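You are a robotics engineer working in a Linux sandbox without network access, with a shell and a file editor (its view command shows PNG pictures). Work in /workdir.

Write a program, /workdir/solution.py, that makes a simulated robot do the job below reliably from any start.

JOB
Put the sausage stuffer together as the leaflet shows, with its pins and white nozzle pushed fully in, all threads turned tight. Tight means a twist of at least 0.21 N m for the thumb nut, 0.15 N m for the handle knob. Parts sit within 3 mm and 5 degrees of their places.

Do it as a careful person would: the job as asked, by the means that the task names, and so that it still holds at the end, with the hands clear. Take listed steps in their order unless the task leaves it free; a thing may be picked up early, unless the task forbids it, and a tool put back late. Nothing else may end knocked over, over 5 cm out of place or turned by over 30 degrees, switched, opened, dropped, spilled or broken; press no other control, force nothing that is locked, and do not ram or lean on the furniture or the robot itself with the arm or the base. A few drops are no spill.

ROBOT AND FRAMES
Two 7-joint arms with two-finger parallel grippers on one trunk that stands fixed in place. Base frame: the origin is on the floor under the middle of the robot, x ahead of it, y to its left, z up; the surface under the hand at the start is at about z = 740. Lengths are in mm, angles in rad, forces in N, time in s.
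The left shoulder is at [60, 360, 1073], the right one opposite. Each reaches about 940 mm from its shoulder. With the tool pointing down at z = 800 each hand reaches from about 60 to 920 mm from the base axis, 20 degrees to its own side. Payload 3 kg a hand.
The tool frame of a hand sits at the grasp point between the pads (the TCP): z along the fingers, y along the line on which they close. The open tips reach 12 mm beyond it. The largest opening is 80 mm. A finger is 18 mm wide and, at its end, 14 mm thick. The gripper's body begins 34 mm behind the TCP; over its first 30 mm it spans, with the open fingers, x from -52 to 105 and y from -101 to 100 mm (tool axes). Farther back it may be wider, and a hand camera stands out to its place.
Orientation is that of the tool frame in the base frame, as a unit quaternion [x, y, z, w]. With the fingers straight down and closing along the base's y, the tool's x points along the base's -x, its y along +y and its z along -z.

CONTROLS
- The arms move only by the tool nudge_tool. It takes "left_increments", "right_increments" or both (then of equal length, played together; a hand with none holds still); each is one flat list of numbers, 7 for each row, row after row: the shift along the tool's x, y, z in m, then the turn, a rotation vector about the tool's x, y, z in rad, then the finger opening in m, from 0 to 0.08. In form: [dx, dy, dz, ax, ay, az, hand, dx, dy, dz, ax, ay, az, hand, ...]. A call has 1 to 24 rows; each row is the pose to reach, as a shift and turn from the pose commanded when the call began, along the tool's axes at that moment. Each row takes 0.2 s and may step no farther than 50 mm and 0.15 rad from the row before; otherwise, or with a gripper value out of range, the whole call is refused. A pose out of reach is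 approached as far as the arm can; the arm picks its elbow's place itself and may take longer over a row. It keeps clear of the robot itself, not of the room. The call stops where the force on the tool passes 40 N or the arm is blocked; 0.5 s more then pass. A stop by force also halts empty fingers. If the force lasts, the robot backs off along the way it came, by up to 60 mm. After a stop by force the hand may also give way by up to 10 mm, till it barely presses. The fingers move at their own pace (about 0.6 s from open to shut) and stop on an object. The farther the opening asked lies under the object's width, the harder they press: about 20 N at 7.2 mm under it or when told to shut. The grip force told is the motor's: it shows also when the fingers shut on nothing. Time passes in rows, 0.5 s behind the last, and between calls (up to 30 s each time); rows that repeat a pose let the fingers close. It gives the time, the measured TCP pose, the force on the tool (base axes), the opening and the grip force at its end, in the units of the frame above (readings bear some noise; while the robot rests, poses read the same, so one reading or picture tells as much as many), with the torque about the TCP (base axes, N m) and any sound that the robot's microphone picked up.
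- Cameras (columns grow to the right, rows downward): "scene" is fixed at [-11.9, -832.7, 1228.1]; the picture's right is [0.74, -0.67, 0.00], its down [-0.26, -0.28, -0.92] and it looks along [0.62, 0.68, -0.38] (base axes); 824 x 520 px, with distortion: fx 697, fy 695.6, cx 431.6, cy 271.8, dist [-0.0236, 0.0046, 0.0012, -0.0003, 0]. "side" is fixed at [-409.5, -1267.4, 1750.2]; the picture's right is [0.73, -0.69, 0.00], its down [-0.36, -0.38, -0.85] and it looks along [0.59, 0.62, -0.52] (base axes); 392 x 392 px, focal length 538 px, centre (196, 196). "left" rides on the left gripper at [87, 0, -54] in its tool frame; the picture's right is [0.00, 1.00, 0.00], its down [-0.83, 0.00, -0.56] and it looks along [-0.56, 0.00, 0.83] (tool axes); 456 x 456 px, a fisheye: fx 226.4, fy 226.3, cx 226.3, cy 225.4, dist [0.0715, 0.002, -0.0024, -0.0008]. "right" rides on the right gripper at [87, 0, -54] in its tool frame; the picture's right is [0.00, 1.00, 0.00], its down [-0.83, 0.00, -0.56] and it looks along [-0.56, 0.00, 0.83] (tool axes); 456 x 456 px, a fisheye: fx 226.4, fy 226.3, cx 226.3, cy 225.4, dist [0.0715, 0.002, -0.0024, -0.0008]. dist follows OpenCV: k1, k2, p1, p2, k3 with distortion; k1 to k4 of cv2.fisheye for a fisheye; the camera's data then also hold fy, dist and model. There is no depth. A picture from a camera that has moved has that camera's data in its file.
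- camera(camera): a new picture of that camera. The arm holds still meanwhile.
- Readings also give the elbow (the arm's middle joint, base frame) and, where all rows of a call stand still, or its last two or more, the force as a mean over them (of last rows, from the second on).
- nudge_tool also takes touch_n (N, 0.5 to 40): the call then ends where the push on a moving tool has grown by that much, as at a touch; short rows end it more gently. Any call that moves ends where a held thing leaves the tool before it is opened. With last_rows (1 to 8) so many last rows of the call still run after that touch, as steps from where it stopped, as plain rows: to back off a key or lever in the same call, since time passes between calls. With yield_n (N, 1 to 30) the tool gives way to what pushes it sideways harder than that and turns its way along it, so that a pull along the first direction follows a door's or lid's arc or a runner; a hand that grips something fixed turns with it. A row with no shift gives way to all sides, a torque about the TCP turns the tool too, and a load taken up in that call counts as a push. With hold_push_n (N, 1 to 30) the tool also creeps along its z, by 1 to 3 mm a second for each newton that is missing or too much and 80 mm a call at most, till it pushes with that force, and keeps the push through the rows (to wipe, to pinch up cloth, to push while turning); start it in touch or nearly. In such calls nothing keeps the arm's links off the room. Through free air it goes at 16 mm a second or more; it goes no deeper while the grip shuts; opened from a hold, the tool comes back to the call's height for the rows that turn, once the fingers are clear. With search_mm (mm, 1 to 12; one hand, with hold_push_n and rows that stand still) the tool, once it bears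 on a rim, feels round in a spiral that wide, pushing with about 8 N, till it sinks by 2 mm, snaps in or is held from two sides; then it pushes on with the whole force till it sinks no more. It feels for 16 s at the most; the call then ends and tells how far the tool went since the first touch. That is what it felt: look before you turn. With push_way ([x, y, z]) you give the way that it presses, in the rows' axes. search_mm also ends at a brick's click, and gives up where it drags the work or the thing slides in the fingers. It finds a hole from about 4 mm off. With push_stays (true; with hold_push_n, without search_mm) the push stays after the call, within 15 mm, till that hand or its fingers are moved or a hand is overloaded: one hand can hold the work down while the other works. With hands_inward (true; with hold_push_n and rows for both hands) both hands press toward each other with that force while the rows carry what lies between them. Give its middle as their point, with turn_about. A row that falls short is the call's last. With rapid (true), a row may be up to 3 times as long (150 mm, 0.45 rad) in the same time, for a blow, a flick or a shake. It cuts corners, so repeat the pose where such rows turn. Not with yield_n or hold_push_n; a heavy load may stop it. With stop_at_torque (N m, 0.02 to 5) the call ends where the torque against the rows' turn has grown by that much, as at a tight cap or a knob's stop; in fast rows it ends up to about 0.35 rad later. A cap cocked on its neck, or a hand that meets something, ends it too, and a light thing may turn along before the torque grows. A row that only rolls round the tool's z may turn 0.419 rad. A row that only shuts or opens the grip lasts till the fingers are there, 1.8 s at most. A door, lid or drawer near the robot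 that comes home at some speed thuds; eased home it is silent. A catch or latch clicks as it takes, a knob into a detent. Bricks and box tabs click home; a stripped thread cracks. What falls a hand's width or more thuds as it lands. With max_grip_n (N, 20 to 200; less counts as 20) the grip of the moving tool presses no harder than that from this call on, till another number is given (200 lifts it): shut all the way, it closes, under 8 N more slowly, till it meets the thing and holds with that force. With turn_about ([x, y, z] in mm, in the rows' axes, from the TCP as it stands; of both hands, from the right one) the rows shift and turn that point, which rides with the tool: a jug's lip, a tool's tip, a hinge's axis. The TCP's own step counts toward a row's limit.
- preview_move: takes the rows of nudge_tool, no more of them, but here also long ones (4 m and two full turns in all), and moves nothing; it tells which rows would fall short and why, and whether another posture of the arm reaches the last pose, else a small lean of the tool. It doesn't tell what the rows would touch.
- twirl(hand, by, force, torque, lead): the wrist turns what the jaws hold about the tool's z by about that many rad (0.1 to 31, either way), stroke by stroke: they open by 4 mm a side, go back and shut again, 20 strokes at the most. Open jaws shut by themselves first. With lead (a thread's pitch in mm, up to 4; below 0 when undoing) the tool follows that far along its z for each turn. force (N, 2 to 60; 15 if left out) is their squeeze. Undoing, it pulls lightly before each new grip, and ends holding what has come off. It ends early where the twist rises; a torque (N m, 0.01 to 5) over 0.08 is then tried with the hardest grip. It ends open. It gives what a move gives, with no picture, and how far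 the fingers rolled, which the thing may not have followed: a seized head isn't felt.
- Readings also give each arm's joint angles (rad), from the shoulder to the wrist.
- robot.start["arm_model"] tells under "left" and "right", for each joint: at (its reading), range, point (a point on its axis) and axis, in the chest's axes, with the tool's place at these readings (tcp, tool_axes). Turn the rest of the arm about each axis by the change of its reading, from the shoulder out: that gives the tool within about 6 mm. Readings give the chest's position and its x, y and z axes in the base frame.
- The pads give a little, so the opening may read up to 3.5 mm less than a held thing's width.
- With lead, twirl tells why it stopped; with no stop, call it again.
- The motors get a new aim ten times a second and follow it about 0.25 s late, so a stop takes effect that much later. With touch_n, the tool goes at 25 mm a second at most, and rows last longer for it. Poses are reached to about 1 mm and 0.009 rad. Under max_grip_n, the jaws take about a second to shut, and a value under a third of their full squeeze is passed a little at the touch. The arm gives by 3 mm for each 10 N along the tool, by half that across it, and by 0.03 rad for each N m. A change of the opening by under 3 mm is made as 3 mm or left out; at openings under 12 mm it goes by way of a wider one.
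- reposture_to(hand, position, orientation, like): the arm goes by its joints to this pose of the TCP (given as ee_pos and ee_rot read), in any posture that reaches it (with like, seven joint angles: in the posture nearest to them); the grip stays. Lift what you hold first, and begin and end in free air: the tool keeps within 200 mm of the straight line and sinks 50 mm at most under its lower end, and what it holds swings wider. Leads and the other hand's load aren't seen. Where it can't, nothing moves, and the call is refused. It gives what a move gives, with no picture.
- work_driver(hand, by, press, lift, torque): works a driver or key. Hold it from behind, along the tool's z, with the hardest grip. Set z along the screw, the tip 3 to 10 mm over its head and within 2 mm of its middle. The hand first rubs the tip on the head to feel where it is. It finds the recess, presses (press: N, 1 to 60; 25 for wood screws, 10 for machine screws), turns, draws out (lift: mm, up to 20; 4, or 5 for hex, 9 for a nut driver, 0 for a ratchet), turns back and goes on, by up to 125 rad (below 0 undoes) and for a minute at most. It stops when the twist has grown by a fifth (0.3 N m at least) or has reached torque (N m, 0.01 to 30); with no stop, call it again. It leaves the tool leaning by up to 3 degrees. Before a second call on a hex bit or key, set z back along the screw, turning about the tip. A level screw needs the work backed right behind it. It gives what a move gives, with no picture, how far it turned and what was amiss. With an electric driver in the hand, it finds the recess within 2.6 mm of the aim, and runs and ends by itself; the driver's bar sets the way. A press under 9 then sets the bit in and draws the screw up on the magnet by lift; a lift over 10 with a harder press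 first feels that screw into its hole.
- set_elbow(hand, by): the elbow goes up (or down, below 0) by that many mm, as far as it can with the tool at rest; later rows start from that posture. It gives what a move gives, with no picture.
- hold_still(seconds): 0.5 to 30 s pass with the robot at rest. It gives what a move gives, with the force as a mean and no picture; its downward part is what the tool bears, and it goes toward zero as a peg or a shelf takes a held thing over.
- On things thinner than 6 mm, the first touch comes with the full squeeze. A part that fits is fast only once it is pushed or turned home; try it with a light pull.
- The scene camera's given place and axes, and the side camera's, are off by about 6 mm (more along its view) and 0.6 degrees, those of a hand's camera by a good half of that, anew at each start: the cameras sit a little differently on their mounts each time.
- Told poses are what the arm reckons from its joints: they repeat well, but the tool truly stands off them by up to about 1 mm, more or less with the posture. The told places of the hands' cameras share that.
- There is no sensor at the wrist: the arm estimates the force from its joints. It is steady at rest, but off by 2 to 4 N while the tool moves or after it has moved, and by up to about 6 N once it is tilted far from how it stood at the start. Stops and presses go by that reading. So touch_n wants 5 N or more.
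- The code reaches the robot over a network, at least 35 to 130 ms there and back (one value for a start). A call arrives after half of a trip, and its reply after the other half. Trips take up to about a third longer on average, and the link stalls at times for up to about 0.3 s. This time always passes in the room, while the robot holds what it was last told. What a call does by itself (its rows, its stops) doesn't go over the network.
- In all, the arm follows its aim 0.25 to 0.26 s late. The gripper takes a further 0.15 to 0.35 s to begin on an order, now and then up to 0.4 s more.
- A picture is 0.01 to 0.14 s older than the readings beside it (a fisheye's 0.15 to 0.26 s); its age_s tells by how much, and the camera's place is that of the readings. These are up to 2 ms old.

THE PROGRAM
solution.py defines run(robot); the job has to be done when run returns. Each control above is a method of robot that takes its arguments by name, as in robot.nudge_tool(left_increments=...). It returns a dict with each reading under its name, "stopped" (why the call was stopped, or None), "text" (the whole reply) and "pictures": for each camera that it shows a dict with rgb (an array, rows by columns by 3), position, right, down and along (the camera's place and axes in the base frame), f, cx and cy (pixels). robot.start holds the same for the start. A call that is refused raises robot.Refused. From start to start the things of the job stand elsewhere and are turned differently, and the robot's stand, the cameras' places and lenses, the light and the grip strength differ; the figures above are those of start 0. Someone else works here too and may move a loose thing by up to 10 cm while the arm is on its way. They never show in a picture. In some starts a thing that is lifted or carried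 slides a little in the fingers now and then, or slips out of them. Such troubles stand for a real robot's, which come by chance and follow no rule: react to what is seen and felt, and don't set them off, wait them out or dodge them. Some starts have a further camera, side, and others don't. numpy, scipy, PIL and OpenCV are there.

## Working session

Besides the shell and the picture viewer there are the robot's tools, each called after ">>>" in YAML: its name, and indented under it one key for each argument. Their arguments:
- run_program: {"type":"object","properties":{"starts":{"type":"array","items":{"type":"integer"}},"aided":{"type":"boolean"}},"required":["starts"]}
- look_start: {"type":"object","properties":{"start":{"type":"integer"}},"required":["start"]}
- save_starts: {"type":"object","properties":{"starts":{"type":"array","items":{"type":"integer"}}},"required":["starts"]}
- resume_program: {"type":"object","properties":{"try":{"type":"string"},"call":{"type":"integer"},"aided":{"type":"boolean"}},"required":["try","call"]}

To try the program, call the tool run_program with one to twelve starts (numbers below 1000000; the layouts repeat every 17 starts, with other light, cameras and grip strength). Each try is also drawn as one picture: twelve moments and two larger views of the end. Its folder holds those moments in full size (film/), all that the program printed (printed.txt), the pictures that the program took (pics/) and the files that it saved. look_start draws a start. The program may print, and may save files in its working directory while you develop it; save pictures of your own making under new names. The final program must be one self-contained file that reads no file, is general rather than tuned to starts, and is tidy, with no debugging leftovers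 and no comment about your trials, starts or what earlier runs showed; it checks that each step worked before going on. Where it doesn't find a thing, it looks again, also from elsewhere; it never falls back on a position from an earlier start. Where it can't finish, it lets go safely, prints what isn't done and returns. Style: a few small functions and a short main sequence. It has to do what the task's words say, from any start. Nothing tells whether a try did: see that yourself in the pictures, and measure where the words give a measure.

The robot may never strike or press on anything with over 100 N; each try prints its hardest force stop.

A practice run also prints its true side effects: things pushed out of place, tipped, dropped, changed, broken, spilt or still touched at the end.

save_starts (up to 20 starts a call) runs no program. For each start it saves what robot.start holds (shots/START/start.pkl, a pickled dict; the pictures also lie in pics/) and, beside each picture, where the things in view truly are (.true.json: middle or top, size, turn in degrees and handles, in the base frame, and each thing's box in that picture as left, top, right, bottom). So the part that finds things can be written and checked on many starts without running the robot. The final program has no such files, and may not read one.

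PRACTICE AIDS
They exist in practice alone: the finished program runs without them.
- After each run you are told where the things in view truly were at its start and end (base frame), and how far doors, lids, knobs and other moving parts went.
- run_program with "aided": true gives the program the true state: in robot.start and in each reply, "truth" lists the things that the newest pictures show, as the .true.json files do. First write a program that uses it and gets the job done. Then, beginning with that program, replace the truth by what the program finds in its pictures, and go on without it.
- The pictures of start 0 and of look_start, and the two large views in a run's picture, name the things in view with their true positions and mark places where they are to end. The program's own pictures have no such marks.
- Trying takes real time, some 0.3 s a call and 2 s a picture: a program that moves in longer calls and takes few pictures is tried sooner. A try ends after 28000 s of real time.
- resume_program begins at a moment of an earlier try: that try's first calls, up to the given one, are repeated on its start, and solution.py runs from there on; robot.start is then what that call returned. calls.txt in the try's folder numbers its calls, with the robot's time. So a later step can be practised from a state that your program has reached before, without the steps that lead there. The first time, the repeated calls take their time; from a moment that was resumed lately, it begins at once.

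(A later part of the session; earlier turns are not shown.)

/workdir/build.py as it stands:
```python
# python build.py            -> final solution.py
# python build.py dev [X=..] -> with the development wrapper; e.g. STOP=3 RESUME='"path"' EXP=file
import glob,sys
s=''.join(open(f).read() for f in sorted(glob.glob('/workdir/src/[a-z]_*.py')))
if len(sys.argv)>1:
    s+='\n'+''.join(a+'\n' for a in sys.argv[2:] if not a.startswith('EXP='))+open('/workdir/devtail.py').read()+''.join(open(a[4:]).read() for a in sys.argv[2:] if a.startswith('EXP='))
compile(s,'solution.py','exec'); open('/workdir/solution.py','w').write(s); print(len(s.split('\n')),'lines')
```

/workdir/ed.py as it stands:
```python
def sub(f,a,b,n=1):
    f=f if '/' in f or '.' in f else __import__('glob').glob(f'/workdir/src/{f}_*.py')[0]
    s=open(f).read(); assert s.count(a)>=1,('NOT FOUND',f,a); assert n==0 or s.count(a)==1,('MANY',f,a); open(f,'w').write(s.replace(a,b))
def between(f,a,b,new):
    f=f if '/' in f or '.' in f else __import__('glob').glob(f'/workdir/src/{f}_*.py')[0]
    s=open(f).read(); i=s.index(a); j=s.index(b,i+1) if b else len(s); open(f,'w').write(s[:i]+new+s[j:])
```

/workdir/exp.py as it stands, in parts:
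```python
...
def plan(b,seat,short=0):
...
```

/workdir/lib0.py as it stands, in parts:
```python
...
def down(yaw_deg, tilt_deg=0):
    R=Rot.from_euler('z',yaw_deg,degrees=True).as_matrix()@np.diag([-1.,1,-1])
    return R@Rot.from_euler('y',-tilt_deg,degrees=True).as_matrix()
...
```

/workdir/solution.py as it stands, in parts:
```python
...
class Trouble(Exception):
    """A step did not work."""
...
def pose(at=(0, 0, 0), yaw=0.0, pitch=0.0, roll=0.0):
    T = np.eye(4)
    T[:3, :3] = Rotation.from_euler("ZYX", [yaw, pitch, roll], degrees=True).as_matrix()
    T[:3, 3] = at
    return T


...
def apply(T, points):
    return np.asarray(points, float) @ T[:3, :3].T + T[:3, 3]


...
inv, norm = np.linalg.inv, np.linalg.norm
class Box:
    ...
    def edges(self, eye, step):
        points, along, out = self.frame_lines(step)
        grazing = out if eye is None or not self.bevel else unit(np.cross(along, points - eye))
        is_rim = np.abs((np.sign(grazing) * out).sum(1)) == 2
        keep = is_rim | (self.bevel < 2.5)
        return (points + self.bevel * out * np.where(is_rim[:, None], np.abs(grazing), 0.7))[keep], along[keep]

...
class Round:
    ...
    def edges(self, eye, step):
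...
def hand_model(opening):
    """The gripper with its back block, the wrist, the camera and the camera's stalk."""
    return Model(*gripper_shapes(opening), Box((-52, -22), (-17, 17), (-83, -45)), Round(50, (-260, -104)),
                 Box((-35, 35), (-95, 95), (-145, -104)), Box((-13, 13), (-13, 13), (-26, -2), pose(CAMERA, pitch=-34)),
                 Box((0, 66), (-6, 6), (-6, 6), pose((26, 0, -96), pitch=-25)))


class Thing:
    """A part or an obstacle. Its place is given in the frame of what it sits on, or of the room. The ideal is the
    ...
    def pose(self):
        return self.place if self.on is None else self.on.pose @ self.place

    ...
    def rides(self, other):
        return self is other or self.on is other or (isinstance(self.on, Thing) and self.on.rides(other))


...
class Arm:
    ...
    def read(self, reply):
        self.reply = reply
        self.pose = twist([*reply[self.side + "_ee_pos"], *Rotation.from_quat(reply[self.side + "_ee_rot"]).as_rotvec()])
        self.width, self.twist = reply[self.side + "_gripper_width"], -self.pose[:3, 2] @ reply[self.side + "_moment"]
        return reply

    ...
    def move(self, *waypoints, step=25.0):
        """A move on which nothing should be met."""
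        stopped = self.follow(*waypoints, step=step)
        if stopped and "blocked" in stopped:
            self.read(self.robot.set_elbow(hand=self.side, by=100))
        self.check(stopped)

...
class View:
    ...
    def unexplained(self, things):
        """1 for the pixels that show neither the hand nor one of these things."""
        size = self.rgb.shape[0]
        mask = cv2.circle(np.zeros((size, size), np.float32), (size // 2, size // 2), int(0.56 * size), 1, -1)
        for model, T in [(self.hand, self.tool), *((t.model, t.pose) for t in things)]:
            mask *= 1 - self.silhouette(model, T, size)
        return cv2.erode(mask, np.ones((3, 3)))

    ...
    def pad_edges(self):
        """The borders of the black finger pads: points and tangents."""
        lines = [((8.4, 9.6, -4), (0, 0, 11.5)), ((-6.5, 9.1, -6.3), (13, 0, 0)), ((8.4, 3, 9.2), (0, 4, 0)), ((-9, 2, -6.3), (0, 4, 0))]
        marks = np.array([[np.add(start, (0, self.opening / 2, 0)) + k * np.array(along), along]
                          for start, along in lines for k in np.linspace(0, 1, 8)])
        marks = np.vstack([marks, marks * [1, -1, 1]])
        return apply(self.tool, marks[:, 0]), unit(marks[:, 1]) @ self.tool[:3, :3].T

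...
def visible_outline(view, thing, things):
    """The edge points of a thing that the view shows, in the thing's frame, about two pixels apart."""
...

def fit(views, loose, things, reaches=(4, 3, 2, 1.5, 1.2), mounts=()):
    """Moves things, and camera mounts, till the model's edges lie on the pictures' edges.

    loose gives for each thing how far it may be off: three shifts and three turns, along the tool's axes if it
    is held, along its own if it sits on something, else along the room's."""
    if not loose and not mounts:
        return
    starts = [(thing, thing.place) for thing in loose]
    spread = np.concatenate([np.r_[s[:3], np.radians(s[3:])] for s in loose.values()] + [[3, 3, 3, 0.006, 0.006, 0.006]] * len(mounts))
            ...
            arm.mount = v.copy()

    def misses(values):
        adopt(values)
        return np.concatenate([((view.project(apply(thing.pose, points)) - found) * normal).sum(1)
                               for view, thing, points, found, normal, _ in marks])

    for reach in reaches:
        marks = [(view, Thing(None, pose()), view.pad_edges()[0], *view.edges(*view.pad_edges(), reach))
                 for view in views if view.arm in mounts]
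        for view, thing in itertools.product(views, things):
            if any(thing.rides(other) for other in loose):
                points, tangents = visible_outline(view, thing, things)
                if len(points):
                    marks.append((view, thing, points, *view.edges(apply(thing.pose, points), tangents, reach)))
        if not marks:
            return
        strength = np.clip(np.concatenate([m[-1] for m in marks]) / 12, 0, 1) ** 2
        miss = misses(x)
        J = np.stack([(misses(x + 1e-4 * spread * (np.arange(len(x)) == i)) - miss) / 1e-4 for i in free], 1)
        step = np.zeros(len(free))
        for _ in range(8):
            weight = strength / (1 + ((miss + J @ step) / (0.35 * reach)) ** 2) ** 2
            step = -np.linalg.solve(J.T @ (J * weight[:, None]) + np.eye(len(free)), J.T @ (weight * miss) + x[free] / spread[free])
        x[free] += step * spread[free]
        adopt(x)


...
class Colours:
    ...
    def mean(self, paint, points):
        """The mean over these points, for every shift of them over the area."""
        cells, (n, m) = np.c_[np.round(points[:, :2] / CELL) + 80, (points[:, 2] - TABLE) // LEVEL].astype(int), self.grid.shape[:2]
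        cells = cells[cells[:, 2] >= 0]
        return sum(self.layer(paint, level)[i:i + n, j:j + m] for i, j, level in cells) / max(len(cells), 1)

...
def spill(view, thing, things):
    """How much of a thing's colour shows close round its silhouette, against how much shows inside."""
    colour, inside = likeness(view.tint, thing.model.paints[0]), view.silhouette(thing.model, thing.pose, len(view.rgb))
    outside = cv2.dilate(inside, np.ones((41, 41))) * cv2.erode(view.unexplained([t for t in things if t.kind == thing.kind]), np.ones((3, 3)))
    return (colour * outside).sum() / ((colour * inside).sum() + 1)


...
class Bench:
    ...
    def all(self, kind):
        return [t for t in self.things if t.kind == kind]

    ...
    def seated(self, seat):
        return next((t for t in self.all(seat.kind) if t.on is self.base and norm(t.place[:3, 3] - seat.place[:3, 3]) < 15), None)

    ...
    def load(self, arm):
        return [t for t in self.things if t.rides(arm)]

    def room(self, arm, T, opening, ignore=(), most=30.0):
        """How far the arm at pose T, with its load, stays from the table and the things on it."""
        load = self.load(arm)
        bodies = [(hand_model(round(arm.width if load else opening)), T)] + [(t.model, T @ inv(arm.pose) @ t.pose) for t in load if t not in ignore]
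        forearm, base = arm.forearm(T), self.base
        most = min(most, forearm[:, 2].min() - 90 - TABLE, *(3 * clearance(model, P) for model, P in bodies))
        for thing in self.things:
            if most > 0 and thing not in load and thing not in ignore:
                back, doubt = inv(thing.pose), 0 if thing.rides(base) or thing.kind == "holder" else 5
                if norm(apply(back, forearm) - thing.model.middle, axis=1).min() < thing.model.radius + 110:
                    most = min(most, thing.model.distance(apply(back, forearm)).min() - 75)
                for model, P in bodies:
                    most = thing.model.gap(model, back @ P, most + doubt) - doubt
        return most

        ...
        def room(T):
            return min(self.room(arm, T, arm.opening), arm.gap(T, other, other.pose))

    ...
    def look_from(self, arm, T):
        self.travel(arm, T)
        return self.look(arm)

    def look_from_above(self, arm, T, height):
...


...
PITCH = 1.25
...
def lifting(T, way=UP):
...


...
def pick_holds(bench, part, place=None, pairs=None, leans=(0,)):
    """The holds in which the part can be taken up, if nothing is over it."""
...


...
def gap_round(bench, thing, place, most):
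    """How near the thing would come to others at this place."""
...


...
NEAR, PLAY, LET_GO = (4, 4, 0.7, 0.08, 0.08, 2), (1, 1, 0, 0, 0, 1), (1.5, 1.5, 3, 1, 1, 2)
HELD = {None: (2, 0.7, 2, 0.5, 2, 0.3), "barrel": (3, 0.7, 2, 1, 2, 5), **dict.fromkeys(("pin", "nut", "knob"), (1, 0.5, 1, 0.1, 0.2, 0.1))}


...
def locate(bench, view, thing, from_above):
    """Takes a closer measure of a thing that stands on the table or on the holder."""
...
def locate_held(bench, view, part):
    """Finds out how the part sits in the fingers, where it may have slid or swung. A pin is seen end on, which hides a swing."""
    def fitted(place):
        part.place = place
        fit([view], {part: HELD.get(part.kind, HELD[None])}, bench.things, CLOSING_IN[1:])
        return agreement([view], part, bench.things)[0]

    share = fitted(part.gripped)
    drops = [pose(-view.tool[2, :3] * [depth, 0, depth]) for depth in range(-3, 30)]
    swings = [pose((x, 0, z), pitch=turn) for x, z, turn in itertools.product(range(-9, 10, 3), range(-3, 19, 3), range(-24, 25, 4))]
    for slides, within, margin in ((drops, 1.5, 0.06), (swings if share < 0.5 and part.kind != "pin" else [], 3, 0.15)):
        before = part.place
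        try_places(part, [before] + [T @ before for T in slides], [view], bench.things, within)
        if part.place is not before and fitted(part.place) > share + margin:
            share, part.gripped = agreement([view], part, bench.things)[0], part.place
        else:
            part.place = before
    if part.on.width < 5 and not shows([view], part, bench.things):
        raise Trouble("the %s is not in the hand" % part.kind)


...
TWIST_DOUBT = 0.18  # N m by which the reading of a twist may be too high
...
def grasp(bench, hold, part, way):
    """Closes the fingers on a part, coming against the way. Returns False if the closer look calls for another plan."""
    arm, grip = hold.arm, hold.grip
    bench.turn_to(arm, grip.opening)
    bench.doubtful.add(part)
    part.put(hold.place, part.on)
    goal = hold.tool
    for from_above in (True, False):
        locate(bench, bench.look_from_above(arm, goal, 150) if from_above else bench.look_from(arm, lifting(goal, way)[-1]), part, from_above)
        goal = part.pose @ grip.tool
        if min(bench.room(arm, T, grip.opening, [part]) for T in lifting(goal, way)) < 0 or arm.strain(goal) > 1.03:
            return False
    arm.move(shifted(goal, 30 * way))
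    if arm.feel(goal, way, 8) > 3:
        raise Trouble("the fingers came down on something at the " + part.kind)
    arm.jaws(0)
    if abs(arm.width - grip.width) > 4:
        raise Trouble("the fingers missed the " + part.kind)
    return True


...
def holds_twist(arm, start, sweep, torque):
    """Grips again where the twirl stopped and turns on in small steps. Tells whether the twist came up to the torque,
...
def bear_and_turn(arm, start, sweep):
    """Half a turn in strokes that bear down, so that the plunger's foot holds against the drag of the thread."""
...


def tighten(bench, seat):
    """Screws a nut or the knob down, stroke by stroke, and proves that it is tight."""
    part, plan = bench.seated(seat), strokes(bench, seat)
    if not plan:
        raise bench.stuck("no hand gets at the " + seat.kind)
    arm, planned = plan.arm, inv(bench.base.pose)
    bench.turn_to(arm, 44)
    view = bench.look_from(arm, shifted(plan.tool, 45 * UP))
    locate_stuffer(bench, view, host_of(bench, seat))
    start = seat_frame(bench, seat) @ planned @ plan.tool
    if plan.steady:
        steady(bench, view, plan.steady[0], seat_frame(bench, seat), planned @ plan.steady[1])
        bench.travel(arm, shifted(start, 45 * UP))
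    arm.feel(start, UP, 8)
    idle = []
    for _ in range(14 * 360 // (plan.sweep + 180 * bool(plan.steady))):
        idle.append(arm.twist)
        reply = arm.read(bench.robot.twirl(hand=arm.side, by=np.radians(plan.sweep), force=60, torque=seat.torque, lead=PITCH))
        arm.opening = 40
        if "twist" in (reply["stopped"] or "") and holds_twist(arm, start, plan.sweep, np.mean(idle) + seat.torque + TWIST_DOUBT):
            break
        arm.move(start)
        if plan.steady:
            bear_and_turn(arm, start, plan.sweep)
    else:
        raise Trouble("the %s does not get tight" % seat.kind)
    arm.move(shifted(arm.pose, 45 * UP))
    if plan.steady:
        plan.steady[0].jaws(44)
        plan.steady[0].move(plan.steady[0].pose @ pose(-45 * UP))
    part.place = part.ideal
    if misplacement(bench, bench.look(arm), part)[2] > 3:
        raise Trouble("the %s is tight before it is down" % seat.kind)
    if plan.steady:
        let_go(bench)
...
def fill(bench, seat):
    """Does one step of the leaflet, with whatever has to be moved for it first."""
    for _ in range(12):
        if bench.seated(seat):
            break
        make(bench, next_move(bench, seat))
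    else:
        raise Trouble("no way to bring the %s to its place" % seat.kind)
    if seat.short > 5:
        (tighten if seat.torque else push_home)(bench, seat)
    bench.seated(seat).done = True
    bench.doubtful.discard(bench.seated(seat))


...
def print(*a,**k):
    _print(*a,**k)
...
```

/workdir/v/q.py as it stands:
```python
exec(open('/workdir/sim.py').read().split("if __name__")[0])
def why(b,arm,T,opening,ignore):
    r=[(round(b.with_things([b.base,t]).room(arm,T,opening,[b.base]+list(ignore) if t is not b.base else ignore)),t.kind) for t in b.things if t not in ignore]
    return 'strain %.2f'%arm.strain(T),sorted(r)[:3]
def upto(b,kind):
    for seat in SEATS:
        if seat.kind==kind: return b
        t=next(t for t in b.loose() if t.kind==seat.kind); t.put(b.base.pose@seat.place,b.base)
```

```bash
cd /workdir && cat src/f_plan.py
```

```text
# ---------------------------------------------------------------- planning

Hold = collections.namedtuple("Hold", "cost arm grip place tool")
Move = collections.namedtuple("Move", "cost part pick put seat")
Drag = collections.namedtuple("Drag", "cost thing arm tool opening shift slack")
Haul = collections.namedtuple("Haul", "cost part pick path place")
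Strokes = collections.namedtuple("Strokes", "cost arm tool sweep steady")
MIDDLE = np.array([560, 0, TABLE])  # where both hands reach
DETOUR = 100  # the cost of having to put a part down once more


def cheapest(options):
    return min((o for o in options if o and o[0] < np.inf), key=lambda o: o[0], default=None)


def discomfort(bench, arm, poses, opening, ignore=(), limit=np.inf):
    """The cost of going through these poses; infinite where the arm would not reach or would touch something."""
    cost = max(arm.effort(T, bench.leeway) for T in poses)
    for T in poses:
        room = bench.room(arm, T, opening, ignore, 20) if cost < limit else 0
        cost += (40 / room - 2) / len(poses) if room >= (1 if bench.leeway > 0 else 3) else np.inf
    return cost


def lifting(T, way=UP):
    return [shifted(T, way * height) for height in (0, 25, 50)]


def holds(bench, part, place, pairs, motion=lifting, leans=(0,)):
    """For each pair of an arm and a grip that can, the easiest way to go through a motion with the part at a place."""
    spins = [place @ pose(yaw=yaw) for yaw in range(0, 360, PERIODS.get(part.kind, 15))]
    for arm, grip in pairs:
        best = Hold(np.inf, arm, grip, None, None)
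        options = [(P, P @ grip.tool @ pose(pitch=lean), lean) for P in spins for lean in leans if (P @ grip.tool)[2, 2] < -0.4]
        for P, T, lean in sorted(options, key=lambda option: abs(option[2]) + arm.effort(option[1], bench.leeway)):
            cost = abs(lean) + discomfort(bench, arm, motion(T), grip.opening, [part], best.cost - abs(lean))
            best = Hold(cost, arm, grip, P, T) if cost < best.cost else best
        if best.cost < np.inf:
            yield best


def best_of(found, count):
    return sorted(found, key=lambda hold: hold.cost + hold.grip.cost)[:count]


def pairs_of(found):
    return {(hold.arm, hold.grip): hold for hold in found}


def pick_holds(bench, part, place=None, pairs=None, leans=(0,)):
    """The holds in which the part can be taken up, if nothing is over it."""
    place, usual = part.pose if place is None else place, GRIPS[part.kind] + SPARE_GRIPS.get(part.kind, [])
    gaps = [gap_round(bench, part, shifted(place, UP * height), 4) for height in range(0, 60, 10)]
    if min(gaps) > gaps[0] - 2:
        yield from holds(bench, part, place, itertools.product(bench.arms, usual) if pairs is None else pairs, leans=leans)


def seat_holds(bench, seat):
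    place = bench.base.pose @ seat.place

    def motion(T):
        poses = [shifted(T, place[:3, 2] * left) for left in np.linspace(seat.short, seat.stroke + 12, 3)]
        return poses + [poses[0] @ pose(yaw=yaw) for yaw in (30, 60) if seat.torque]

    meant = bench.with_things([Thing(t.kind, t.ideal, t.on) if t.done else t for t in bench.things])
    return holds(meant, Thing(seat.kind, place), place, itertools.product(bench.arms, GRIPS[seat.kind]), motion)


def push_hold(bench, seat):
    place = bench.base.pose @ seat.place
    found = holds(bench, bench.seated(seat) or Thing(seat.kind, place), place, itertools.product(bench.arms, PUSH_GRIPS[seat.kind]))
    return cheapest(hold._replace(cost=hold.cost + hold.grip.cost) for hold in found)


def poke(bench, seat):
    """The easiest way for the closed fingers to meet the head of a pin, when the barrel leaves no room to grip it."""
    place = bench.base.pose @ seat.place
    way = -place[:3, 2]

    def option(arm, yaw, tilt):
        T = tool_pose((0, 0, 0), heading(way) + yaw, tilt)
        tips = apply(T, list(itertools.product((-9, 9), (-12, 12), [12])))
        T = shifted(T, apply(place, 30 * UP) - tips[tips @ way > (tips @ way).max() - 1].mean(0))
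        poses = [shifted(T, -25 * way + 30 * UP), shifted(T, -25 * way), shifted(T, 3 * way)]
        return Hold(discomfort(bench, arm, poses, 0, [bench.seated(seat)]), arm, None, place, T)

    return cheapest(option(arm, yaw + 90 - 90 * np.sign(tilt), tilt)
                    for arm in bench.arms for yaw in range(-75, 76, 15) for tilt in (25, 35, 45, -45, -55, -65))


def strokes(bench, seat):
    """How a nut is turned, or the knob while the other hand steadies the handle."""
    base, right, left = bench.base.pose, *bench.arms

    def option(arm, yaw, sweep, steady=None):
        T = base @ seat.place @ tool_pose(21 * UP, yaw)
        poses = [shifted(T, 45 * UP)] + [T @ pose(yaw=yaw) for yaw in np.linspace(0, sweep, 7)]
        cost = 90 / sweep + discomfort(bench, arm, poses, 40, [bench.seated(seat)])
        if steady:
            cost += discomfort(bench, steady[0], [steady[1], steady[1] @ pose(-45 * UP)], 44, bench.all("handle"))
            cost += np.inf if norm(arm.forearm(T)[:, None] - steady[0].forearm(steady[1]), axis=2).min() < 160 else 0
        return Strokes(cost, arm, T, sweep, steady)

    if seat.kind == "nut":
        return cheapest(option(arm, yaw, sweep) for arm in bench.arms for yaw in np.arange(0, 360, 22.5) for sweep in (135, 90))
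    return cheapest(option(arm, end + yaw, sweep, (other, base @ pose(yaw=end) @ tool_pose((43, 0, 219), 180, 67)))
                    for arm, other in ((right, left), (left, right)) for end in (0, 180)
                    for yaw, sweep in ((45, 90), (45, 45), (22.5, 45), (0, 45)))


def is_open(bench, seat):
    """Whether the hands can do all that this seat needs."""
    return any(seat_holds(bench, seat)) and (seat.kind != "pin" or push_hold(bench, seat)) and (not seat.torque or strokes(bench, seat))


def stages(bench, base_pose):
    """Each seat that is still empty, with the bench as it will be at its turn, less the loose parts."""
    base, placed = Thing("base", base_pose), []
    for seat in SEATS:
        if not bench.seated(seat):
            yield seat, bench.with_things([base, *placed, *bench.all("holder"), *bench.all("leaflet")])
        placed.append(Thing(seat.kind, seat.place, base))


def stage_of(bench, part):
    return next(stage for stage in stages(bench, bench.base.pose) if stage[0].kind == part.kind)


def direct(bench, part, seat):
    puts = pairs_of(seat_holds(bench, seat))
    return cheapest(Move(pick.cost + pick.grip.cost + puts[key].cost, part, pick, puts[key], seat)
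                    for key, pick in pairs_of(pick_holds(bench, part, pairs=puts)).items())


def free_spots(bench, part, away):
    """Places on the table that are clear of other things, and well away from some points; the best first."""
    reach = part.model.half.min()
    spots = np.array(list(itertools.product(np.arange(bench.edge + reach + 20, 800, 25), range(-600, 310, 25), [TABLE + 10])))
    gaps = [t.model.distance(apply(inv(t.pose), spots)) - (30 if t.model.half[2] > 40 else 0) for t in bench.things if t is not part]
    gaps = np.min(gaps + [norm(spots[:, :2] - point[:2], axis=1) - 190 for point in away], 0) - reach
    merit = np.where(gaps > 18, np.minimum(gaps, 90) - 0.1 * norm(spots - MIDDLE, axis=1), -np.inf)
    while merit.max() > -np.inf:
        spot = spots[merit.argmax()]
        merit[norm(spots - spot, axis=1) < 55] = -np.inf
        yield spot * [1, 1, 0]


def gap_round(bench, thing, place, most):
    """How near the thing would come to others at this place."""
    return gap_to([t for t in bench.things if not t.rides(thing) and t is not thing.on], thing.model, place, most)


def lies_free(bench, part, place, gap=18):
    return apply(place, part.model.cloud)[:, 0].min() > bench.edge and gap_round(bench, part, place, gap) >= gap


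def turning_holds(bench, part, rank):
    """The ways of holding the part in which it can be set down in a more usual rest than this one."""
    bare, middle = bench.with_things([Thing("base", pose())]), MIDDLE * [1, 1, 0]
    places = [shifted(T, middle) for rest in rests(part.kind)[:rank] for T in turnings(part.kind, rest, 90)]
    return pairs_of(hold for place in places for hold in pick_holds(bare, part, place, leans=(0, 13)))


def transfer(bench, part, away=(), held=None):
    """A move of the part to a place on the table from which it can go to its seat, or that is a step towards that."""
    (seat, later), now = stage_of(bench, part), rest_of(part.kind, part.pose)
    goals = [pairs_of(seat_holds(later, seat))] + [turning_holds(bench, part, rank + 1) for rank in range(now)]
    picks, both = pairs_of([held] if held else best_of(pick_holds(bench, part), 12)), later.with_things(later.things + bench.loose())

    def move_to(place, rank):
        leans = (0, 13, -13, 26, -26) if held else (0,) if rank == now else (0, 13)
        puts = pairs_of(holds(bench, part, place, picks, lambda T: lifting(shifted(T, UP * (3 if held else 0))), leans))
        move = cheapest(Move(put.cost + put.grip.cost + picks[key].cost, part, picks[key], put, None) for key, put in puts.items())
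        onward = (hold.cost + hold.grip.cost + goals[rank][hold.arm, hold.grip].cost for hold in pick_holds(both, part, place, goals[rank]))
        return move and move._replace(cost=move.cost + 2 * DETOUR * rank + min(onward, default=DETOUR + norm(place[:3, 3] - MIDDLE) / 10))

    moves, spots = [], list(itertools.islice(free_spots(bench, part, away), 60 * bool(picks)))
    for rank, rest in enumerate(rests(part.kind)[:now + 1]):
        for spot in spots if rank == now or held or picks.keys() & turning_holds(bench, part, rank + 1).keys() else ():
            places = [shifted(T, spot) for T in turnings(part.kind, rest, 30)]
            moves.append(cheapest(move_to(place, rank) for place in places if lies_free(bench, part, place)))
            if sum(move.cost < 2 * DETOUR * rank + 45 for move in moves if move) >= 3:
                return cheapest(moves)
    return cheapest(moves)


def drag(bench, thing, contact, shift, slack, tilts=(0,), ignore=()):
    """The easiest way for closed fingers to come down at the contact, take up the slack and push the thing by the shift."""
    def option(arm, T):
        cost = discomfort(bench, arm, lifting(T), 0, ignore)
        cost += discomfort(bench, arm, [shifted(T, k * (shift + slack * unit(shift))) for k in (0.5, 1)], 0, [thing], 50 - cost)
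        return Drag(cost, thing, arm, T, 0, shift, slack)

    return cheapest(option(arm, tool_pose(contact + UP * abs(tilt) / 10, heading(shift) + yaw, tilt))
                    for arm in bench.arms for yaw in range(0, 360, 15) for tilt in tilts)


def slide(bench, part, hold, shift):
    """The move that slides a part by the shift in this hold."""
    poses = [shifted(hold.tool, shift / 2), *lifting(shifted(hold.tool, shift))]
    cost = hold.cost + hold.grip.cost + discomfort(bench, hold.arm, poses, hold.grip.opening, [part])
    return Drag(cost, part, hold.arm, hold.tool, hold.grip.opening, shift, 0)


def drag_free(bench, part, depth):
    """The first of so many drags that take a low part to where a hand can grip it."""
    later, others = stage_of(bench, part)[1], [t for t in bench.things if t is not part]
    middle, top = apply(part.pose, part.model.middle), apply(part.pose, part.model.cloud)[:, 2].max()
    gap = gap_round(bench, part, part.pose, 8) - 2
    pinches = best_of(holds(bench, part, part.pose, itertools.product(bench.arms, SLIDE_GRIPS.get(part.kind, []))), 6)

    def option(way, length):
        places = [shifted(part.pose, k * length * way) for k in (0.3, 0.6, 0.8, 1)]
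        if min(gap_round(bench, part, P, 6) for P in places) >= gap and (depth > 1 or all(any(pick_holds(later, part, P)) for P in places[2:])):
            behind = next(k for k in range(200) if part.model.distance(apply(inv(part.pose), [middle - k * way]))[0] > 28)
            contacts = [[*(middle - behind * way)[:2], TABLE + height] for height in (15, 31) if TABLE + height < top + 8]
            move = (cheapest(slide(bench, part, hold, length * way) for hold in pinches)
                    or cheapest(drag(bench, part, contact, length * way, 15, (0, 15, 28, -16, -28)) for contact in contacts))
            moved = Thing(part.kind, places[-1])
            return move and (depth == 1 or drag_free(bench.with_things(others + [moved]), moved, depth - 1)) and move

    for length in (35, 55, 80, 110, 145) if part.on is None and top < TABLE + 50 else ():
        move = cheapest(option(pose(yaw=heading(part.pose[:, 0]) + yaw)[:3, 0], length) for yaw in range(0, 360, 18))
        if move:
            return move


def haul(bench, part, usable, shift, turn, share=1):
    """The move that shifts and turns a part while it stays on the table. The hand makes a share of the turn."""
    steps = np.linspace(0, 1, 7)
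    places = [jogged(part.pose, k * np.r_[shift, turn]) for k in steps]
    places = [shifted(P, -clearance(part.model, P) * UP) for P in places]
    gap = gap_round(bench, part, part.pose, 6) - 1

    def path(T):
        return [jogged(T, [*(P @ inv(part.pose) @ T - T)[:3, 3], *k * share * turn]) for k, P in zip(steps, places)]

    if lies_free(bench, part, places[-1], 8) and all(gap_round(bench, part, P, 6) >= gap for P in places):
        found = holds(bench, part, part.pose, itertools.product(bench.arms, usable), lambda T: lifting(T, -T[:3, 2]) + path(T))
        return cheapest(Haul(hold.cost + 30 * (1 - share), part, hold, path(hold.tool), places[-1]) for hold in found)


def raising(bench, part):
    """The move that tips a lying part up on its foot, which may slip meanwhile."""
    axis, usable = part.pose[:3, 2], TOPPLED[part.kind]
    return cheapest(haul(bench, part, usable.raising, slip * unit(axis * [1, 1, 0]), unit(np.cross(axis, UP)) * np.arccos(axis[2]), share)
                    for share in usable.shares for slip in (-20, 50, 120))


def stand_up(bench, part):
    """The move that stands a heavy part up, or that slides it to where that can be done."""
    others, middle = [t for t in bench.things if t is not part], part.model.middle * UP
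    changes = itertools.product(range(-240, 61, 60), range(-180, 181, 60), np.radians(range(-135, 136, 45)))

    def slides():
        for x, y, yaw in sorted(changes, key=lambda v: norm(np.multiply(v, [1, 1, 80]))):
            arc = apply(part.pose, middle) - apply(jogged(part.pose, [0, 0, 0, 0, 0, yaw]), middle)
            move = haul(bench, part, TOPPLED[part.kind].sliding, arc + [x, y, 0], yaw * UP)
            moved = move and Thing(part.kind, move.place)
            yield move and raising(bench.with_things(others + [moved]), moved) and move

    return raising(bench, part) or next(filter(None, slides()), None)


def in_the_way(bench, point, possible):
    """The loose part near a point that keeps something from being possible."""
    near = sorted(bench.loose(), key=lambda t: t.model.distance(apply(inv(t.pose), [point + UP * 60]))[0])[:6]
    for count in range(len(near)):
        for blocker in near[count:]:
            if possible(bench.with_things([t for t in bench.things if t is not blocker and t not in near[:count]])):
                return blocker


def put_aside(bench, part, away, depth=3):
    """A move that takes the part away from these points, or that makes it possible to pick it."""
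    if part and depth:
        return transfer(bench, part, away) or put_aside(
            bench, in_the_way(bench, part.pose[:3, 3], lambda fewer: part in fewer.things and any(pick_holds(fewer, part))),
            [*away, part.pose[:3, 3]], depth - 1) or drag_free(bench, part, 1) or drag_free(bench, part, 2)


def toppled_move(bench):
    """A move that gets a heavy part that has fallen over nearer to standing again."""
    for part in bench.loose():
        if part.kind in TOPPLED and abs(part.pose[2, 2]) < 0.5:
            at = apply(part.pose, part.model.middle)
            return stand_up(bench, part) or put_aside(
                bench, in_the_way(bench, at, lambda fewer: part in fewer.things and stand_up(fewer, part)), [at])


def base_move(bench):
    """If some seat is out of reach: a move that clears the base's way, or the drag by its ring to a better place."""
    base = bench.base
    fixed = bench.with_things([t for t in bench.things if t not in bench.loose()])
    for shift in sorted(map(np.array, itertools.product(range(-270, 91, 30), range(-210, 211, 30), [0])), key=norm):
        path = [shifted(base.pose, k * shift) for k in np.linspace(0.25, 1, 4)]
        if shift.any() and (path[-1][0, 3] < bench.edge + 75 or min(gap_round(fixed, base, P, 12) for P in path) < 12):
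            continue
        contact = base.pose[:3, 3] + 24 * unit(shift) + UP * 29.5
        dragging = functools.partial(drag, thing=base, contact=contact, shift=shift, slack=12, ignore=[base])
        if (not shift.any() or dragging(fixed)) and all(is_open(later, seat) for seat, later in stages(fixed, path[-1])):
            if not shift.any():
                return None
            blocker = next((t for t in bench.loose() if min(t.model.gap(base.model, inv(t.pose) @ P, 20) for P in path) < 20), None)
            blocker = blocker or not dragging(bench) and in_the_way(bench, contact, dragging)
            move = put_aside(bench, blocker, [P[:3, 3] for P in path]) if blocker else dragging(bench)
            if move:
                return move


def early_move(bench):
    """A move that rescues a part which the growing stuffer would hem in."""
    for part in bench.loose():
        if not any(pick_holds(stage_of(bench, part)[1], part)):
            move = put_aside(bench, part, [bench.base.pose[:3, 3]])
            if move:
                return move


def hand_over(bench, part):
    """The part's transfer; where the room for a good one is lacking, a move that makes such room."""
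    def is_good(move):
        return move and move.cost < DETOUR

    move = transfer(bench, part)
    if move and not is_good(move) and rest_of(part.kind, part.pose) == 0:
        blocker = in_the_way(bench, MIDDLE, lambda fewer: part in fewer.things and is_good(transfer(fewer, part)))
        return put_aside(bench, blocker, [MIDDLE]) or move
    return move


def seat_move(bench, seat):
    """The move that fills the seat, or one that prepares for that."""
    parts, middle = [t for t in bench.loose() if t.kind == seat.kind], bench.base.pose[:3, 3]
    if not is_open(bench, seat):
        place = (bench.base.pose @ seat.place)[:3, 3]
        return put_aside(bench, in_the_way(bench, place, lambda fewer: is_open(fewer, seat)), [middle, place])
    return (cheapest(direct(bench, part, seat) for part in parts) or cheapest(hand_over(bench, part) for part in parts)
            or cheapest(put_aside(bench, part, [middle]) for part in parts))


def next_move(bench, seat):
    move = toppled_move(bench) or base_move(bench) or early_move(bench) or seat_move(bench, seat)
    if not move:
        raise bench.stuck("no way to bring the %s to its place" % seat.kind)
    return move
```

```bash
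cd /workdir && cat > e1.py <<'EOF'
from ed import *
sub('i','''    bench.seated(seat).done = True
    bench.doubtful.discard(bench.seated(seat))
''','''    part = bench.seated(seat)
    part.place[2, 3], part.done = seat.place[2, 3], True
    bench.doubtful.discard(part)
''')
sub('g','''HELD = {None: (2, 0.7, 2, 0.5, 2, 0.3), "barrel": (3, 0.7, 2, 1, 2, 5), **dict.fromkeys(("pin", "nut", "knob"), (1, 0.5, 1, 0.1, 0.2, 0.1))}
''','''SMALL = ("pin", "nut", "knob")
HELD = {None: (2, 0.7, 2, 0.5, 2, 0.3), "barrel": (3, 0.7, 2, 1, 2, 5), **dict.fromkeys(SMALL, (1, 0.5, 1, 0.1, 0.2, 0.1))}
''')
sub('g','''where it may have slid or swung. A pin is seen end on, which hides a swing."""''','''where it may have slid or, unless it is small, swung."""''')
sub('g','''share < 0.5 and part.kind != "pin" else''','''share < 0.5 and part.kind not in SMALL else''')
EOF
PYTHONPATH=. python e1.py && rm e1.py && python build.py && python - <<'EOF'
import ast,re,collections
s=open('/workdir/solution.py').read(); t=ast.parse(s)
words=collections.Counter(re.findall(r'[A-Za-z_]\w*',s))
for n in ast.walk(t):
    if isinstance(n,(ast.FunctionDef,ast.ClassDef)) and words[n.name]<2 and not n.name.startswith('__'): print('unused',n.name)
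    if isinstance(n,ast.FunctionDef):
        if n.end_lineno-n.lineno>26: print('long',n.name,n.end_lineno-n.lineno+1)
        names=collections.Counter(x.id for x in ast.walk(n) if isinstance(x,ast.Name) and isinstance(x.ctx,ast.Load))
        for x in ast.walk(n):
            if isinstance(x,ast.Name) and isinstance(x.ctx,ast.Store) and x.id!='_' and not names[x.id]: print('unused var',n.name,x.id)
        for a in n.args.args:
            if a.arg!='self' and not names[a.arg]: print('unused arg',n.name,a.arg)
for n in t.body:
    if isinstance(n,ast.Assign):
        for x in ast.walk(n.targets[0]):
            if isinstance(x,ast.Name) and words[x.id]<2: print('unused const',x.id)
L=s.split('\n'); print(len(L),collections.Counter(min(len(l)//10*10,170) for l in L if len(l)>119))
for i,l in enumerate(L):
    if len(l)>140: print(i+1,len(l),l.strip()[:110])
print([l for l in L if '#' in l and not l.startswith('# ---')])
EOF
```

```text
2032 lines
long fit 43
long tighten 35
unused run
2032 Counter({120: 69, 130: 28, 140: 5})
715 143 outside = cv2.dilate(inside, np.ones((41, 41))) * cv2.erode(view.unexplained([t for t in things if t.kind == t
915 148 bodies = [(hand_model(round(arm.width if load else opening)), T)] + [(t.model, T @ inv(arm.pose) @ t.pose) for
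1300 144 if min(gap_round(bench, part, P, 6) for P in places) >= gap and (depth > 1 or all(any(pick_holds(later, part, 
1668 142 locate(bench, bench.look_from_above(arm, goal, 150) if from_above else bench.look_from(arm, lifting(goal, way)
['# After what turn about its own axis a thing is the same again; those that are not named are round.', '# The ways in which a part can lie, the usual one first: how far its axis is tipped, and its turn about that axis.', 'SHELF = np.array([540, 1300])  # y and z from which on the shelf on the left wall may be met', 'POSTURES = {"left": [0.35, 0, -0.35, 2.1, 0, 1, 0], "right": [0, 0, 0, 2.1, 0, 1, 0]}  # the left elbow leans away from the shelf', '        self.mount, self.wood = np.zeros(6), None  # how its camera sits, and the tint of the table in that camera', '        self.mishaps = []  # poses that were planned for a move that failed', '# Mean and spread of log red / green, log green / blue and log brightness, against the wood of the table.', 'LEDGES = (0, 16, 32, 56, 128, 176)  # heights at which a part may come to lie', '        self.edge, self.doubtful = None, set()  # the near edge of the room on the table; the parts that may have fallen', '        self.leeway = 0  # by how much plans may eat into the margins', '# Grips that serve only to move a part on the table or to turn it over.', '# Grips for sliding a long part over the table.', '# For a heavy part that has fallen over: grips for sliding it, grips for standing it up, and the share of its turn that', '# the hand then makes; by the rest it swings in the fingers.', '# Grips for pushing a part home that is already in its hole.', '# A part goes onto its host against its own z, over the stroke. Within the slack of home, it has passed all that can', '# stop it. Some are let go short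 of home, to be pushed or screwed on.', 'MIDDLE = np.array([560, 0, TABLE])  # where both hands reach', 'DETOUR = 100  # the cost of having to put a part down once more', '# From where the table is looked at, round by round, and how clearly a thing then has to show.', '# How far off things may be: the base from near by, a part in its socket, a part that was just let go, and parts in the hand.', 'TWIST_DOUBT = 0.18  # N m by which the reading of a twist may be too high']
```

```bash
cd /workdir && cp solution.py /tmp/before.py && cat > e2.py <<'EOF'
from ed import *
sub('c','''    outside = cv2.dilate(inside, np.ones((41, 41))) * cv2.erode(view.unexplained([t for t in things if t.kind == thing.kind]), np.ones((3, 3)))
    return (colour * outside).sum()''','''    outside = cv2.erode(view.unexplained([t for t in things if t.kind == thing.kind]), np.ones((3, 3)))
    return (colour * outside * cv2.dilate(inside, np.ones((41, 41)))).sum()''')
sub('d','''        load = self.load(arm)
        bodies = [(hand_model(round(arm.width if load else opening)), T)] + [(t.model, T @ inv(arm.pose) @ t.pose) for t in load if t not in ignore]
        forearm, base = arm.forearm(T), self.base
''','''        load, forearm, base = self.load(arm), arm.forearm(T), self.base
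        bodies = [(hand_model(round(arm.width if load else opening)), T)]
        bodies += [(t.model, T @ inv(arm.pose) @ t.pose) for t in load if t not in ignore]
''')
sub('f','''        if min(gap_round(bench, part, P, 6) for P in places) >= gap and (depth > 1 or all(any(pick_holds(later, part, P)) for P in places[2:])):
''','''        is_clear = min(gap_round(bench, part, P, 6) for P in places) >= gap
        if is_clear and (depth > 1 or all(any(pick_holds(later, part, P)) for P in places[2:])):
''')
sub('h','''        locate(bench, bench.look_from_above(arm, goal, 150) if from_above else bench.look_from(arm, lifting(goal, way)[-1]), part, from_above)
''','''        view = bench.look_from_above(arm, goal, 150) if from_above else bench.look_from(arm, lifting(goal, way)[-1])
        locate(bench, view, part, from_above)
''')
sub('c','''def fit(views, loose, things, reaches''','''def edge_marks(views, loose, things, mounts, reach):
    """The edge points that tell about these things and mounts, each with the edge that is found near it."""
    marks = [(view, Thing(None, pose()), view.pad_edges()[0], *view.edges(*view.pad_edges(), reach))
             for view in views if view.arm in mounts]
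    for view, thing in itertools.product(views, things):
        if any(thing.rides(other) for other in loose):
            points, tangents = visible_outline(view, thing, things)
            if len(points):
                marks.append((view, thing, points, *view.edges(apply(thing.pose, points), tangents, reach)))
    return marks


def robust_step(J, miss, strength, scale, prior):
    """A least-squares step that gives little weight to misses beyond the scale, and takes the prior towards zero."""
    step = np.zeros(len(prior))
    for _ in range(8):
        weight = strength / (1 + ((miss + J @ step) / scale) ** 2) ** 2
        step = -np.linalg.solve(J.T @ (J * weight[:, None]) + np.eye(len(prior)), J.T @ (weight * miss) + prior)
    return step


def fit(views, loose, things, reaches''')
sub('c','''        marks = [(view, Thing(None, pose()), view.pad_edges()[0], *view.edges(*view.pad_edges(), reach))
                 for view in views if view.arm in mounts]
        for view, thing in itertools.product(views, things):
            if any(thing.rides(other) for other in loose):
                points, tangents = visible_outline(view, thing, things)
                if len(points):
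                    marks.append((view, thing, points, *view.edges(apply(thing.pose, points), tangents, reach)))
        if not marks:
''','''        marks = edge_marks(views, loose, things, mounts, reach)
        if not marks:
''')
sub('c','''        step = np.zeros(len(free))
        for _ in range(8):
            weight = strength / (1 + ((miss + J @ step) / (0.35 * reach)) ** 2) ** 2
            step = -np.linalg.solve(J.T @ (J * weight[:, None]) + np.eye(len(free)), J.T @ (weight * miss) + x[free] / spread[free])
        x[free] += step * spread[free]
''','''        x[free] += robust_step(J, miss, strength, 0.35 * reach, x[free] / spread[free]) * spread[free]
''')
sub('h','''def tighten(bench, seat):
    """Screws a nut or the knob down, stroke by stroke, and proves that it is tight."""
''','''def screw_down(bench, seat, plan, start):
    """Turns a nut or the knob, stroke by stroke, till it proves to be tight."""
    arm, idle = plan.arm, []
    for _ in range(14 * 360 // (plan.sweep + 180 * bool(plan.steady))):
        idle.append(arm.twist)
        reply = arm.read(bench.robot.twirl(hand=arm.side, by=np.radians(plan.sweep), force=60, torque=seat.torque, lead=PITCH))
        arm.opening = 40
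        if "twist" in (reply["stopped"] or "") and holds_twist(arm, start, plan.sweep, np.mean(idle) + seat.torque + TWIST_DOUBT):
            return
        arm.move(start)
        if plan.steady:
            bear_and_turn(arm, start, plan.sweep)
    raise Trouble("the %s does not get tight" % seat.kind)


def tighten(bench, seat):
    """Brings the hands to a nut or the knob, screws it tight and sees that it is down."""
''')
sub('h','''    idle = []
    for _ in range(14 * 360 // (plan.sweep + 180 * bool(plan.steady))):
        idle.append(arm.twist)
        reply = arm.read(bench.robot.twirl(hand=arm.side, by=np.radians(plan.sweep), force=60, torque=seat.torque, lead=PITCH))
        arm.opening = 40
        if "twist" in (reply["stopped"] or "") and holds_twist(arm, start, plan.sweep, np.mean(idle) + seat.torque + TWIST_DOUBT):
            break
        arm.move(start)
        if plan.steady:
            bear_and_turn(arm, start, plan.sweep)
    else:
        raise Trouble("the %s does not get tight" % seat.kind)
''','''    screw_down(bench, seat, plan, start)
''')
EOF
PYTHONPATH=. python e2.py && rm e2.py && python build.py && sed -n 1,40p dev.py | cut -c1-220; ls runs/072_start78/*.pkl | head -8
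```

```text
2049 lines
import glob,os
for _f in sorted(glob.glob('/workdir/src/[a-z]_*.py')): exec(compile(open(_f).read(),_f,'exec'))
import pickle
from tools import montage
class FakeArm:
    def __init__(s,side): s.side=side; s.mount=np.zeros(6)
def load_views(f):
    D=pickle.load(open(f,'rb')); A={k:FakeArm(k) for k in('left','right')}; V=[]
    for d in D:
        a=A[d['side']]; a.pose=np.eye(4); a.pose[:3,:3]=d['R']; a.pose[:3,3]=d['p']; a.width=d.get('open',80); V.append(View(a,d['pic']))
    return D,A,V
def overlay(v,show,things=None,size=500,gain=1.3,full=False,pad=10):
    things=show if things is None else things
    px=[v.project(apply(t.pose,visible_outline(v,t,things)[0])) for t in show]
    px=np.vstack(px+[np.zeros((0,2))])
    if full or len(px)==0: lo,hi=np.zeros(2),np.full(2,456.)
    else: lo=px.min(0)-pad; hi=px.max(0)+pad
    s=size/(hi-lo).max()
    M=np.array([[s,0,-lo[0]*s],[0,s,-lo[1]*s]])
    im=cv2.warpAffine(v.rgb,M,tuple(((hi-lo)*s).astype(int)),flags=cv2.INTER_CUBIC)
    im=(255*np.clip(im/255,0,1)**(1/gain)).astype(np.uint8)[...,::-1].copy()
    for q in (px-lo)*s: cv2.circle(im,(int(q[0]*4),int(q[1]*4)),3,(255,255,0),-1,cv2.LINE_AA,2)
    return im[::-1,::-1].copy()
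exec(open('/workdir/layouts.py').read())
np.set_printoptions(precision=2,suppress=True,linewidth=200)
def load_run(k,run='037'):
    D=pickle.load(open(f'/workdir/runs/{run}_start{k}/views.pkl','rb')); A={s:FakeArm(s) for s in('left','right')}; V=[]
    for d in D:
        a=A[d['side']]; a.pose=d['tool']; a.width=d['opening']; V.append(View(a,d['pic'])); V[-1].tag=d['tag']
    return A,V,things_from(truth_list(k))
def xyz(T): return np.r_[T[:3,3],np.degrees(untwist(T)[3:])]
def load_cal(k):
    A,V,T=load_run(k); m,TT=pickle.load(open(f'/workdir/v/m{k}.pkl','rb'))
    for s in A: A[s].mount=m[s]
    return A,V,[Thing(*t) for t in TT]
def topview(b,title='',s=0.5):
    im=np.full((int(850*s),int(1250*s),3),255,np.uint8)
    px=lambda p:(int((500-p[1])*s),int((1150-p[0])*s))
    for x in range(300,1151,100): cv2.line(im,px((x,500)),px((x,-750)),(230,230,230)); cv2.putText(im,str(x),px((x,500)),0,.3,(0,0,0))
    for y in range(-700,501,100): cv2.line(im,px((300,y)),px((1150,y)),(230,230,230)); cv2.putText(im,str(y),px((305,y)),0,.3,(0,0,0))
runs/072_start78/e671.pkl
runs/072_start78/e715.pkl
runs/072_start78/e746.pkl
runs/072_start78/e896.pkl
runs/072_start78/e936.pkl
runs/072_start78/h100.pkl
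runs/072_start78/h1002.pkl
runs/072_start78/h1014.pkl
```

```bash
cd /workdir && export OMP_NUM_THREADS=1 && sed -n 40,80p dev.py | cut -c1-260 && cat > /tmp/eq.py <<'EOF'
import sys,pickle,numpy as np
out=[]
for f in ('/tmp/before.py','/workdir/solution.py'):
    G={}; exec(open(f).read(),G)
    s=pickle.load(open('/workdir/runs/072_start78/h774.pkl','rb'))
    class R: start=pickle.load(open('/workdir/shots/0/start.pkl','rb'))
    b=G['Bench'](R)
    b.things=[G['Thing'](k,p) for k,p,_,_ in s['things']]
    for t,(_,_,o,i) in zip(b.things,s['things']): t.ideal=i; t.on=None if o is None else (b.things[o] if isinstance(o,int) else b.arms[o=='left'])
    for a,(m,o),w in zip(b.arms,s['arms'],s['wood']): a.mount,a.opening,a.wood=m,o,w
    d=s['view']; a=b.arms[d['side']=='left']; a.pose=d['tool']; a.width=d['opening']; v=G['View'](a,d['pic'])
    part=b.load(a)[0]; part.gripped=part.place
    seat=G['SEATS'][11]
    G['measure'](b,v,part,seat)
    col=list(G['host_of'](b,seat))[0]
    out.append(np.r_[part.place[:3,3],b.base.place[:3,3],col.place[:3,3],b.room(a,a.pose,30),G['spill'](v,b.all('pin')[0],b.things)])
    print(out[-1].round(3))
    col.place[2,3]=16; G['measure'](b,v,part,seat); G['measure'](b,v,part,seat); print('   z=16:',col.place[:3,3].round(2))
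EOF
python /tmp/eq.py
```

```text
    for y in range(-700,501,100): cv2.line(im,px((300,y)),px((1150,y)),(230,230,230)); cv2.putText(im,str(y),px((305,y)),0,.3,(0,0,0))
    for t in b.things:
        for _,sh in t.model.solids:
            P=apply(t.pose@sh.frame,sh.edges(None,7)[0]); cv2.polylines(im,[cv2.convexHull(np.array([px(p) for p in P],np.int32))],True,(0,0,200) if t.kind in('base','leaflet','holder') else (150,0,0),1)
        if not t.on: cv2.putText(im,t.kind[:4],px(t.pose[:3,3]+[-12,10,0]),0,.35,(0,100,0))
    cv2.putText(im,title,(40,15),0,.5,(0,0,0)); return im
class FR: pass
def load_state(f):
    s=pickle.load(open(f,'rb')); r=FR(); r.start=pickle.load(open('/workdir/shots/0/start.pkl','rb')); b=Bench(r)
    b.things=[Thing(k,p) for k,p,_,_ in s['things']]; b.edge=s['edge']
    for t,(_,_,o,i) in zip(b.things,s['things']): t.ideal=i; t.on=None if o is None else (b.things[o] if isinstance(o,int) else b.arms[o=='left'])
    for a,(m,o) in zip(b.arms,s['arms']): a.mount,a.opening=m,o
    for t,d in zip(b.things,s.get("done",[])): t.done=d
    b.truth=s.get('truth'); b.doubtful={b.things[i] for i in s.get('doubtful',[])}
    w=os.path.dirname(f)+'/wood.pkl'
    for a,w in zip(b.arms,s.get('wood') or (pickle.load(open(w,'rb')) if os.path.exists(w) else [])): a.wood=w
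    if 'view' in s:
        d=s['view']; a=b.arms[d['side']=='left']; a.pose,a.width=d['tool'],d['opening']; b.view=View(a,d['pic'])
    return b
def view_at(b,run,call,width):
    d=(glob.glob(f'/workdir/runs/{run}')+glob.glob(f'/workdir/runs/{run}_*'))[0]; calls=[l.split() for l in open(d+'/calls.txt')]
    n=sum(c[3]=='camera' for c in calls[:call]); f=[f for f in sorted(glob.glob(d+'/pics/*.png'),key=lambda f:int(f.split('/')[-1].split('_')[0])) if '/000_' not in f][n-1]
    pic=json.load(open(f[:-3]+'json')); pic['rgb']=cv2.imread(f)[...,::-1]; a=b.arms['left' in f]; a.width=width
    D=[x for x in pickle.load(open(sorted(glob.glob(d+'/views*.pkl'))[0],'rb')) if x['side']==a.side][0]; a.pose=D['tool']; K=inv(View(a,D['pic']).told)@D['tool']
    a.pose=View(a,pic).told@K; return View(a,pic)

def views_of(b,f):
    V=[]
    for d in pickle.load(open(f,'rb')):
        a=b.arms[d['side']=='left']; a.pose,a.width=d['tool'],d['opening']; V.append(View(a,d['pic']))
    return V
def first(d,p): return min(glob.glob(f'{d}/{p}[0-9]*.pkl'),key=lambda f:int(f.split('/')[-1][len(p):-4]))
[ 1.28000e-01 -4.64000e-01  1.36280e+01  6.00589e+02 -2.69130e+01
  7.40332e+02  8.91460e+01  1.99000e-01  1.47060e+01  2.00100e+00
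  1.10000e-02]
   z=16: [89.19  0.22 16.  ]
[ 1.28000e-01 -4.64000e-01  1.36280e+01  6.00589e+02 -2.69130e+01
  7.40332e+02  8.91460e+01  1.99000e-01  1.47060e+01  2.00100e+00
  1.10000e-02]
   z=16: [89.19  0.22 16.  ]
```

```bash
cd /workdir && export OMP_NUM_THREADS=1 && (timeout 500 python fuzz.py 2 2>&1 | tail -3); python build.py && cp solution.py clean_073.py && grep -n "open(\|pickle\|truth\|import" solution.py
```

```text
2 states/11 ok n24 45s ~pin[568 -32]; vpin1[556   6]; vpin0[512 -31]; vwhit0[701 364]; vnut0[499 229]
2049 lines
2:import collections
3:import copy
4:import functools
5:import itertools
7:import cv2
8:import numpy as np
9:from scipy.spatial.transform import Rotation
1208:def is_open(bench, seat):
1399:        if (not shift.any() or dragging(fixed)) and all(is_open(later, seat) for seat, later in stages(fixed, path[-1])):
1433:    if not is_open(bench, seat):
1435:        return put_aside(bench, in_the_way(bench, place, lambda fewer: is_open(fewer, seat)), [middle, place])
```

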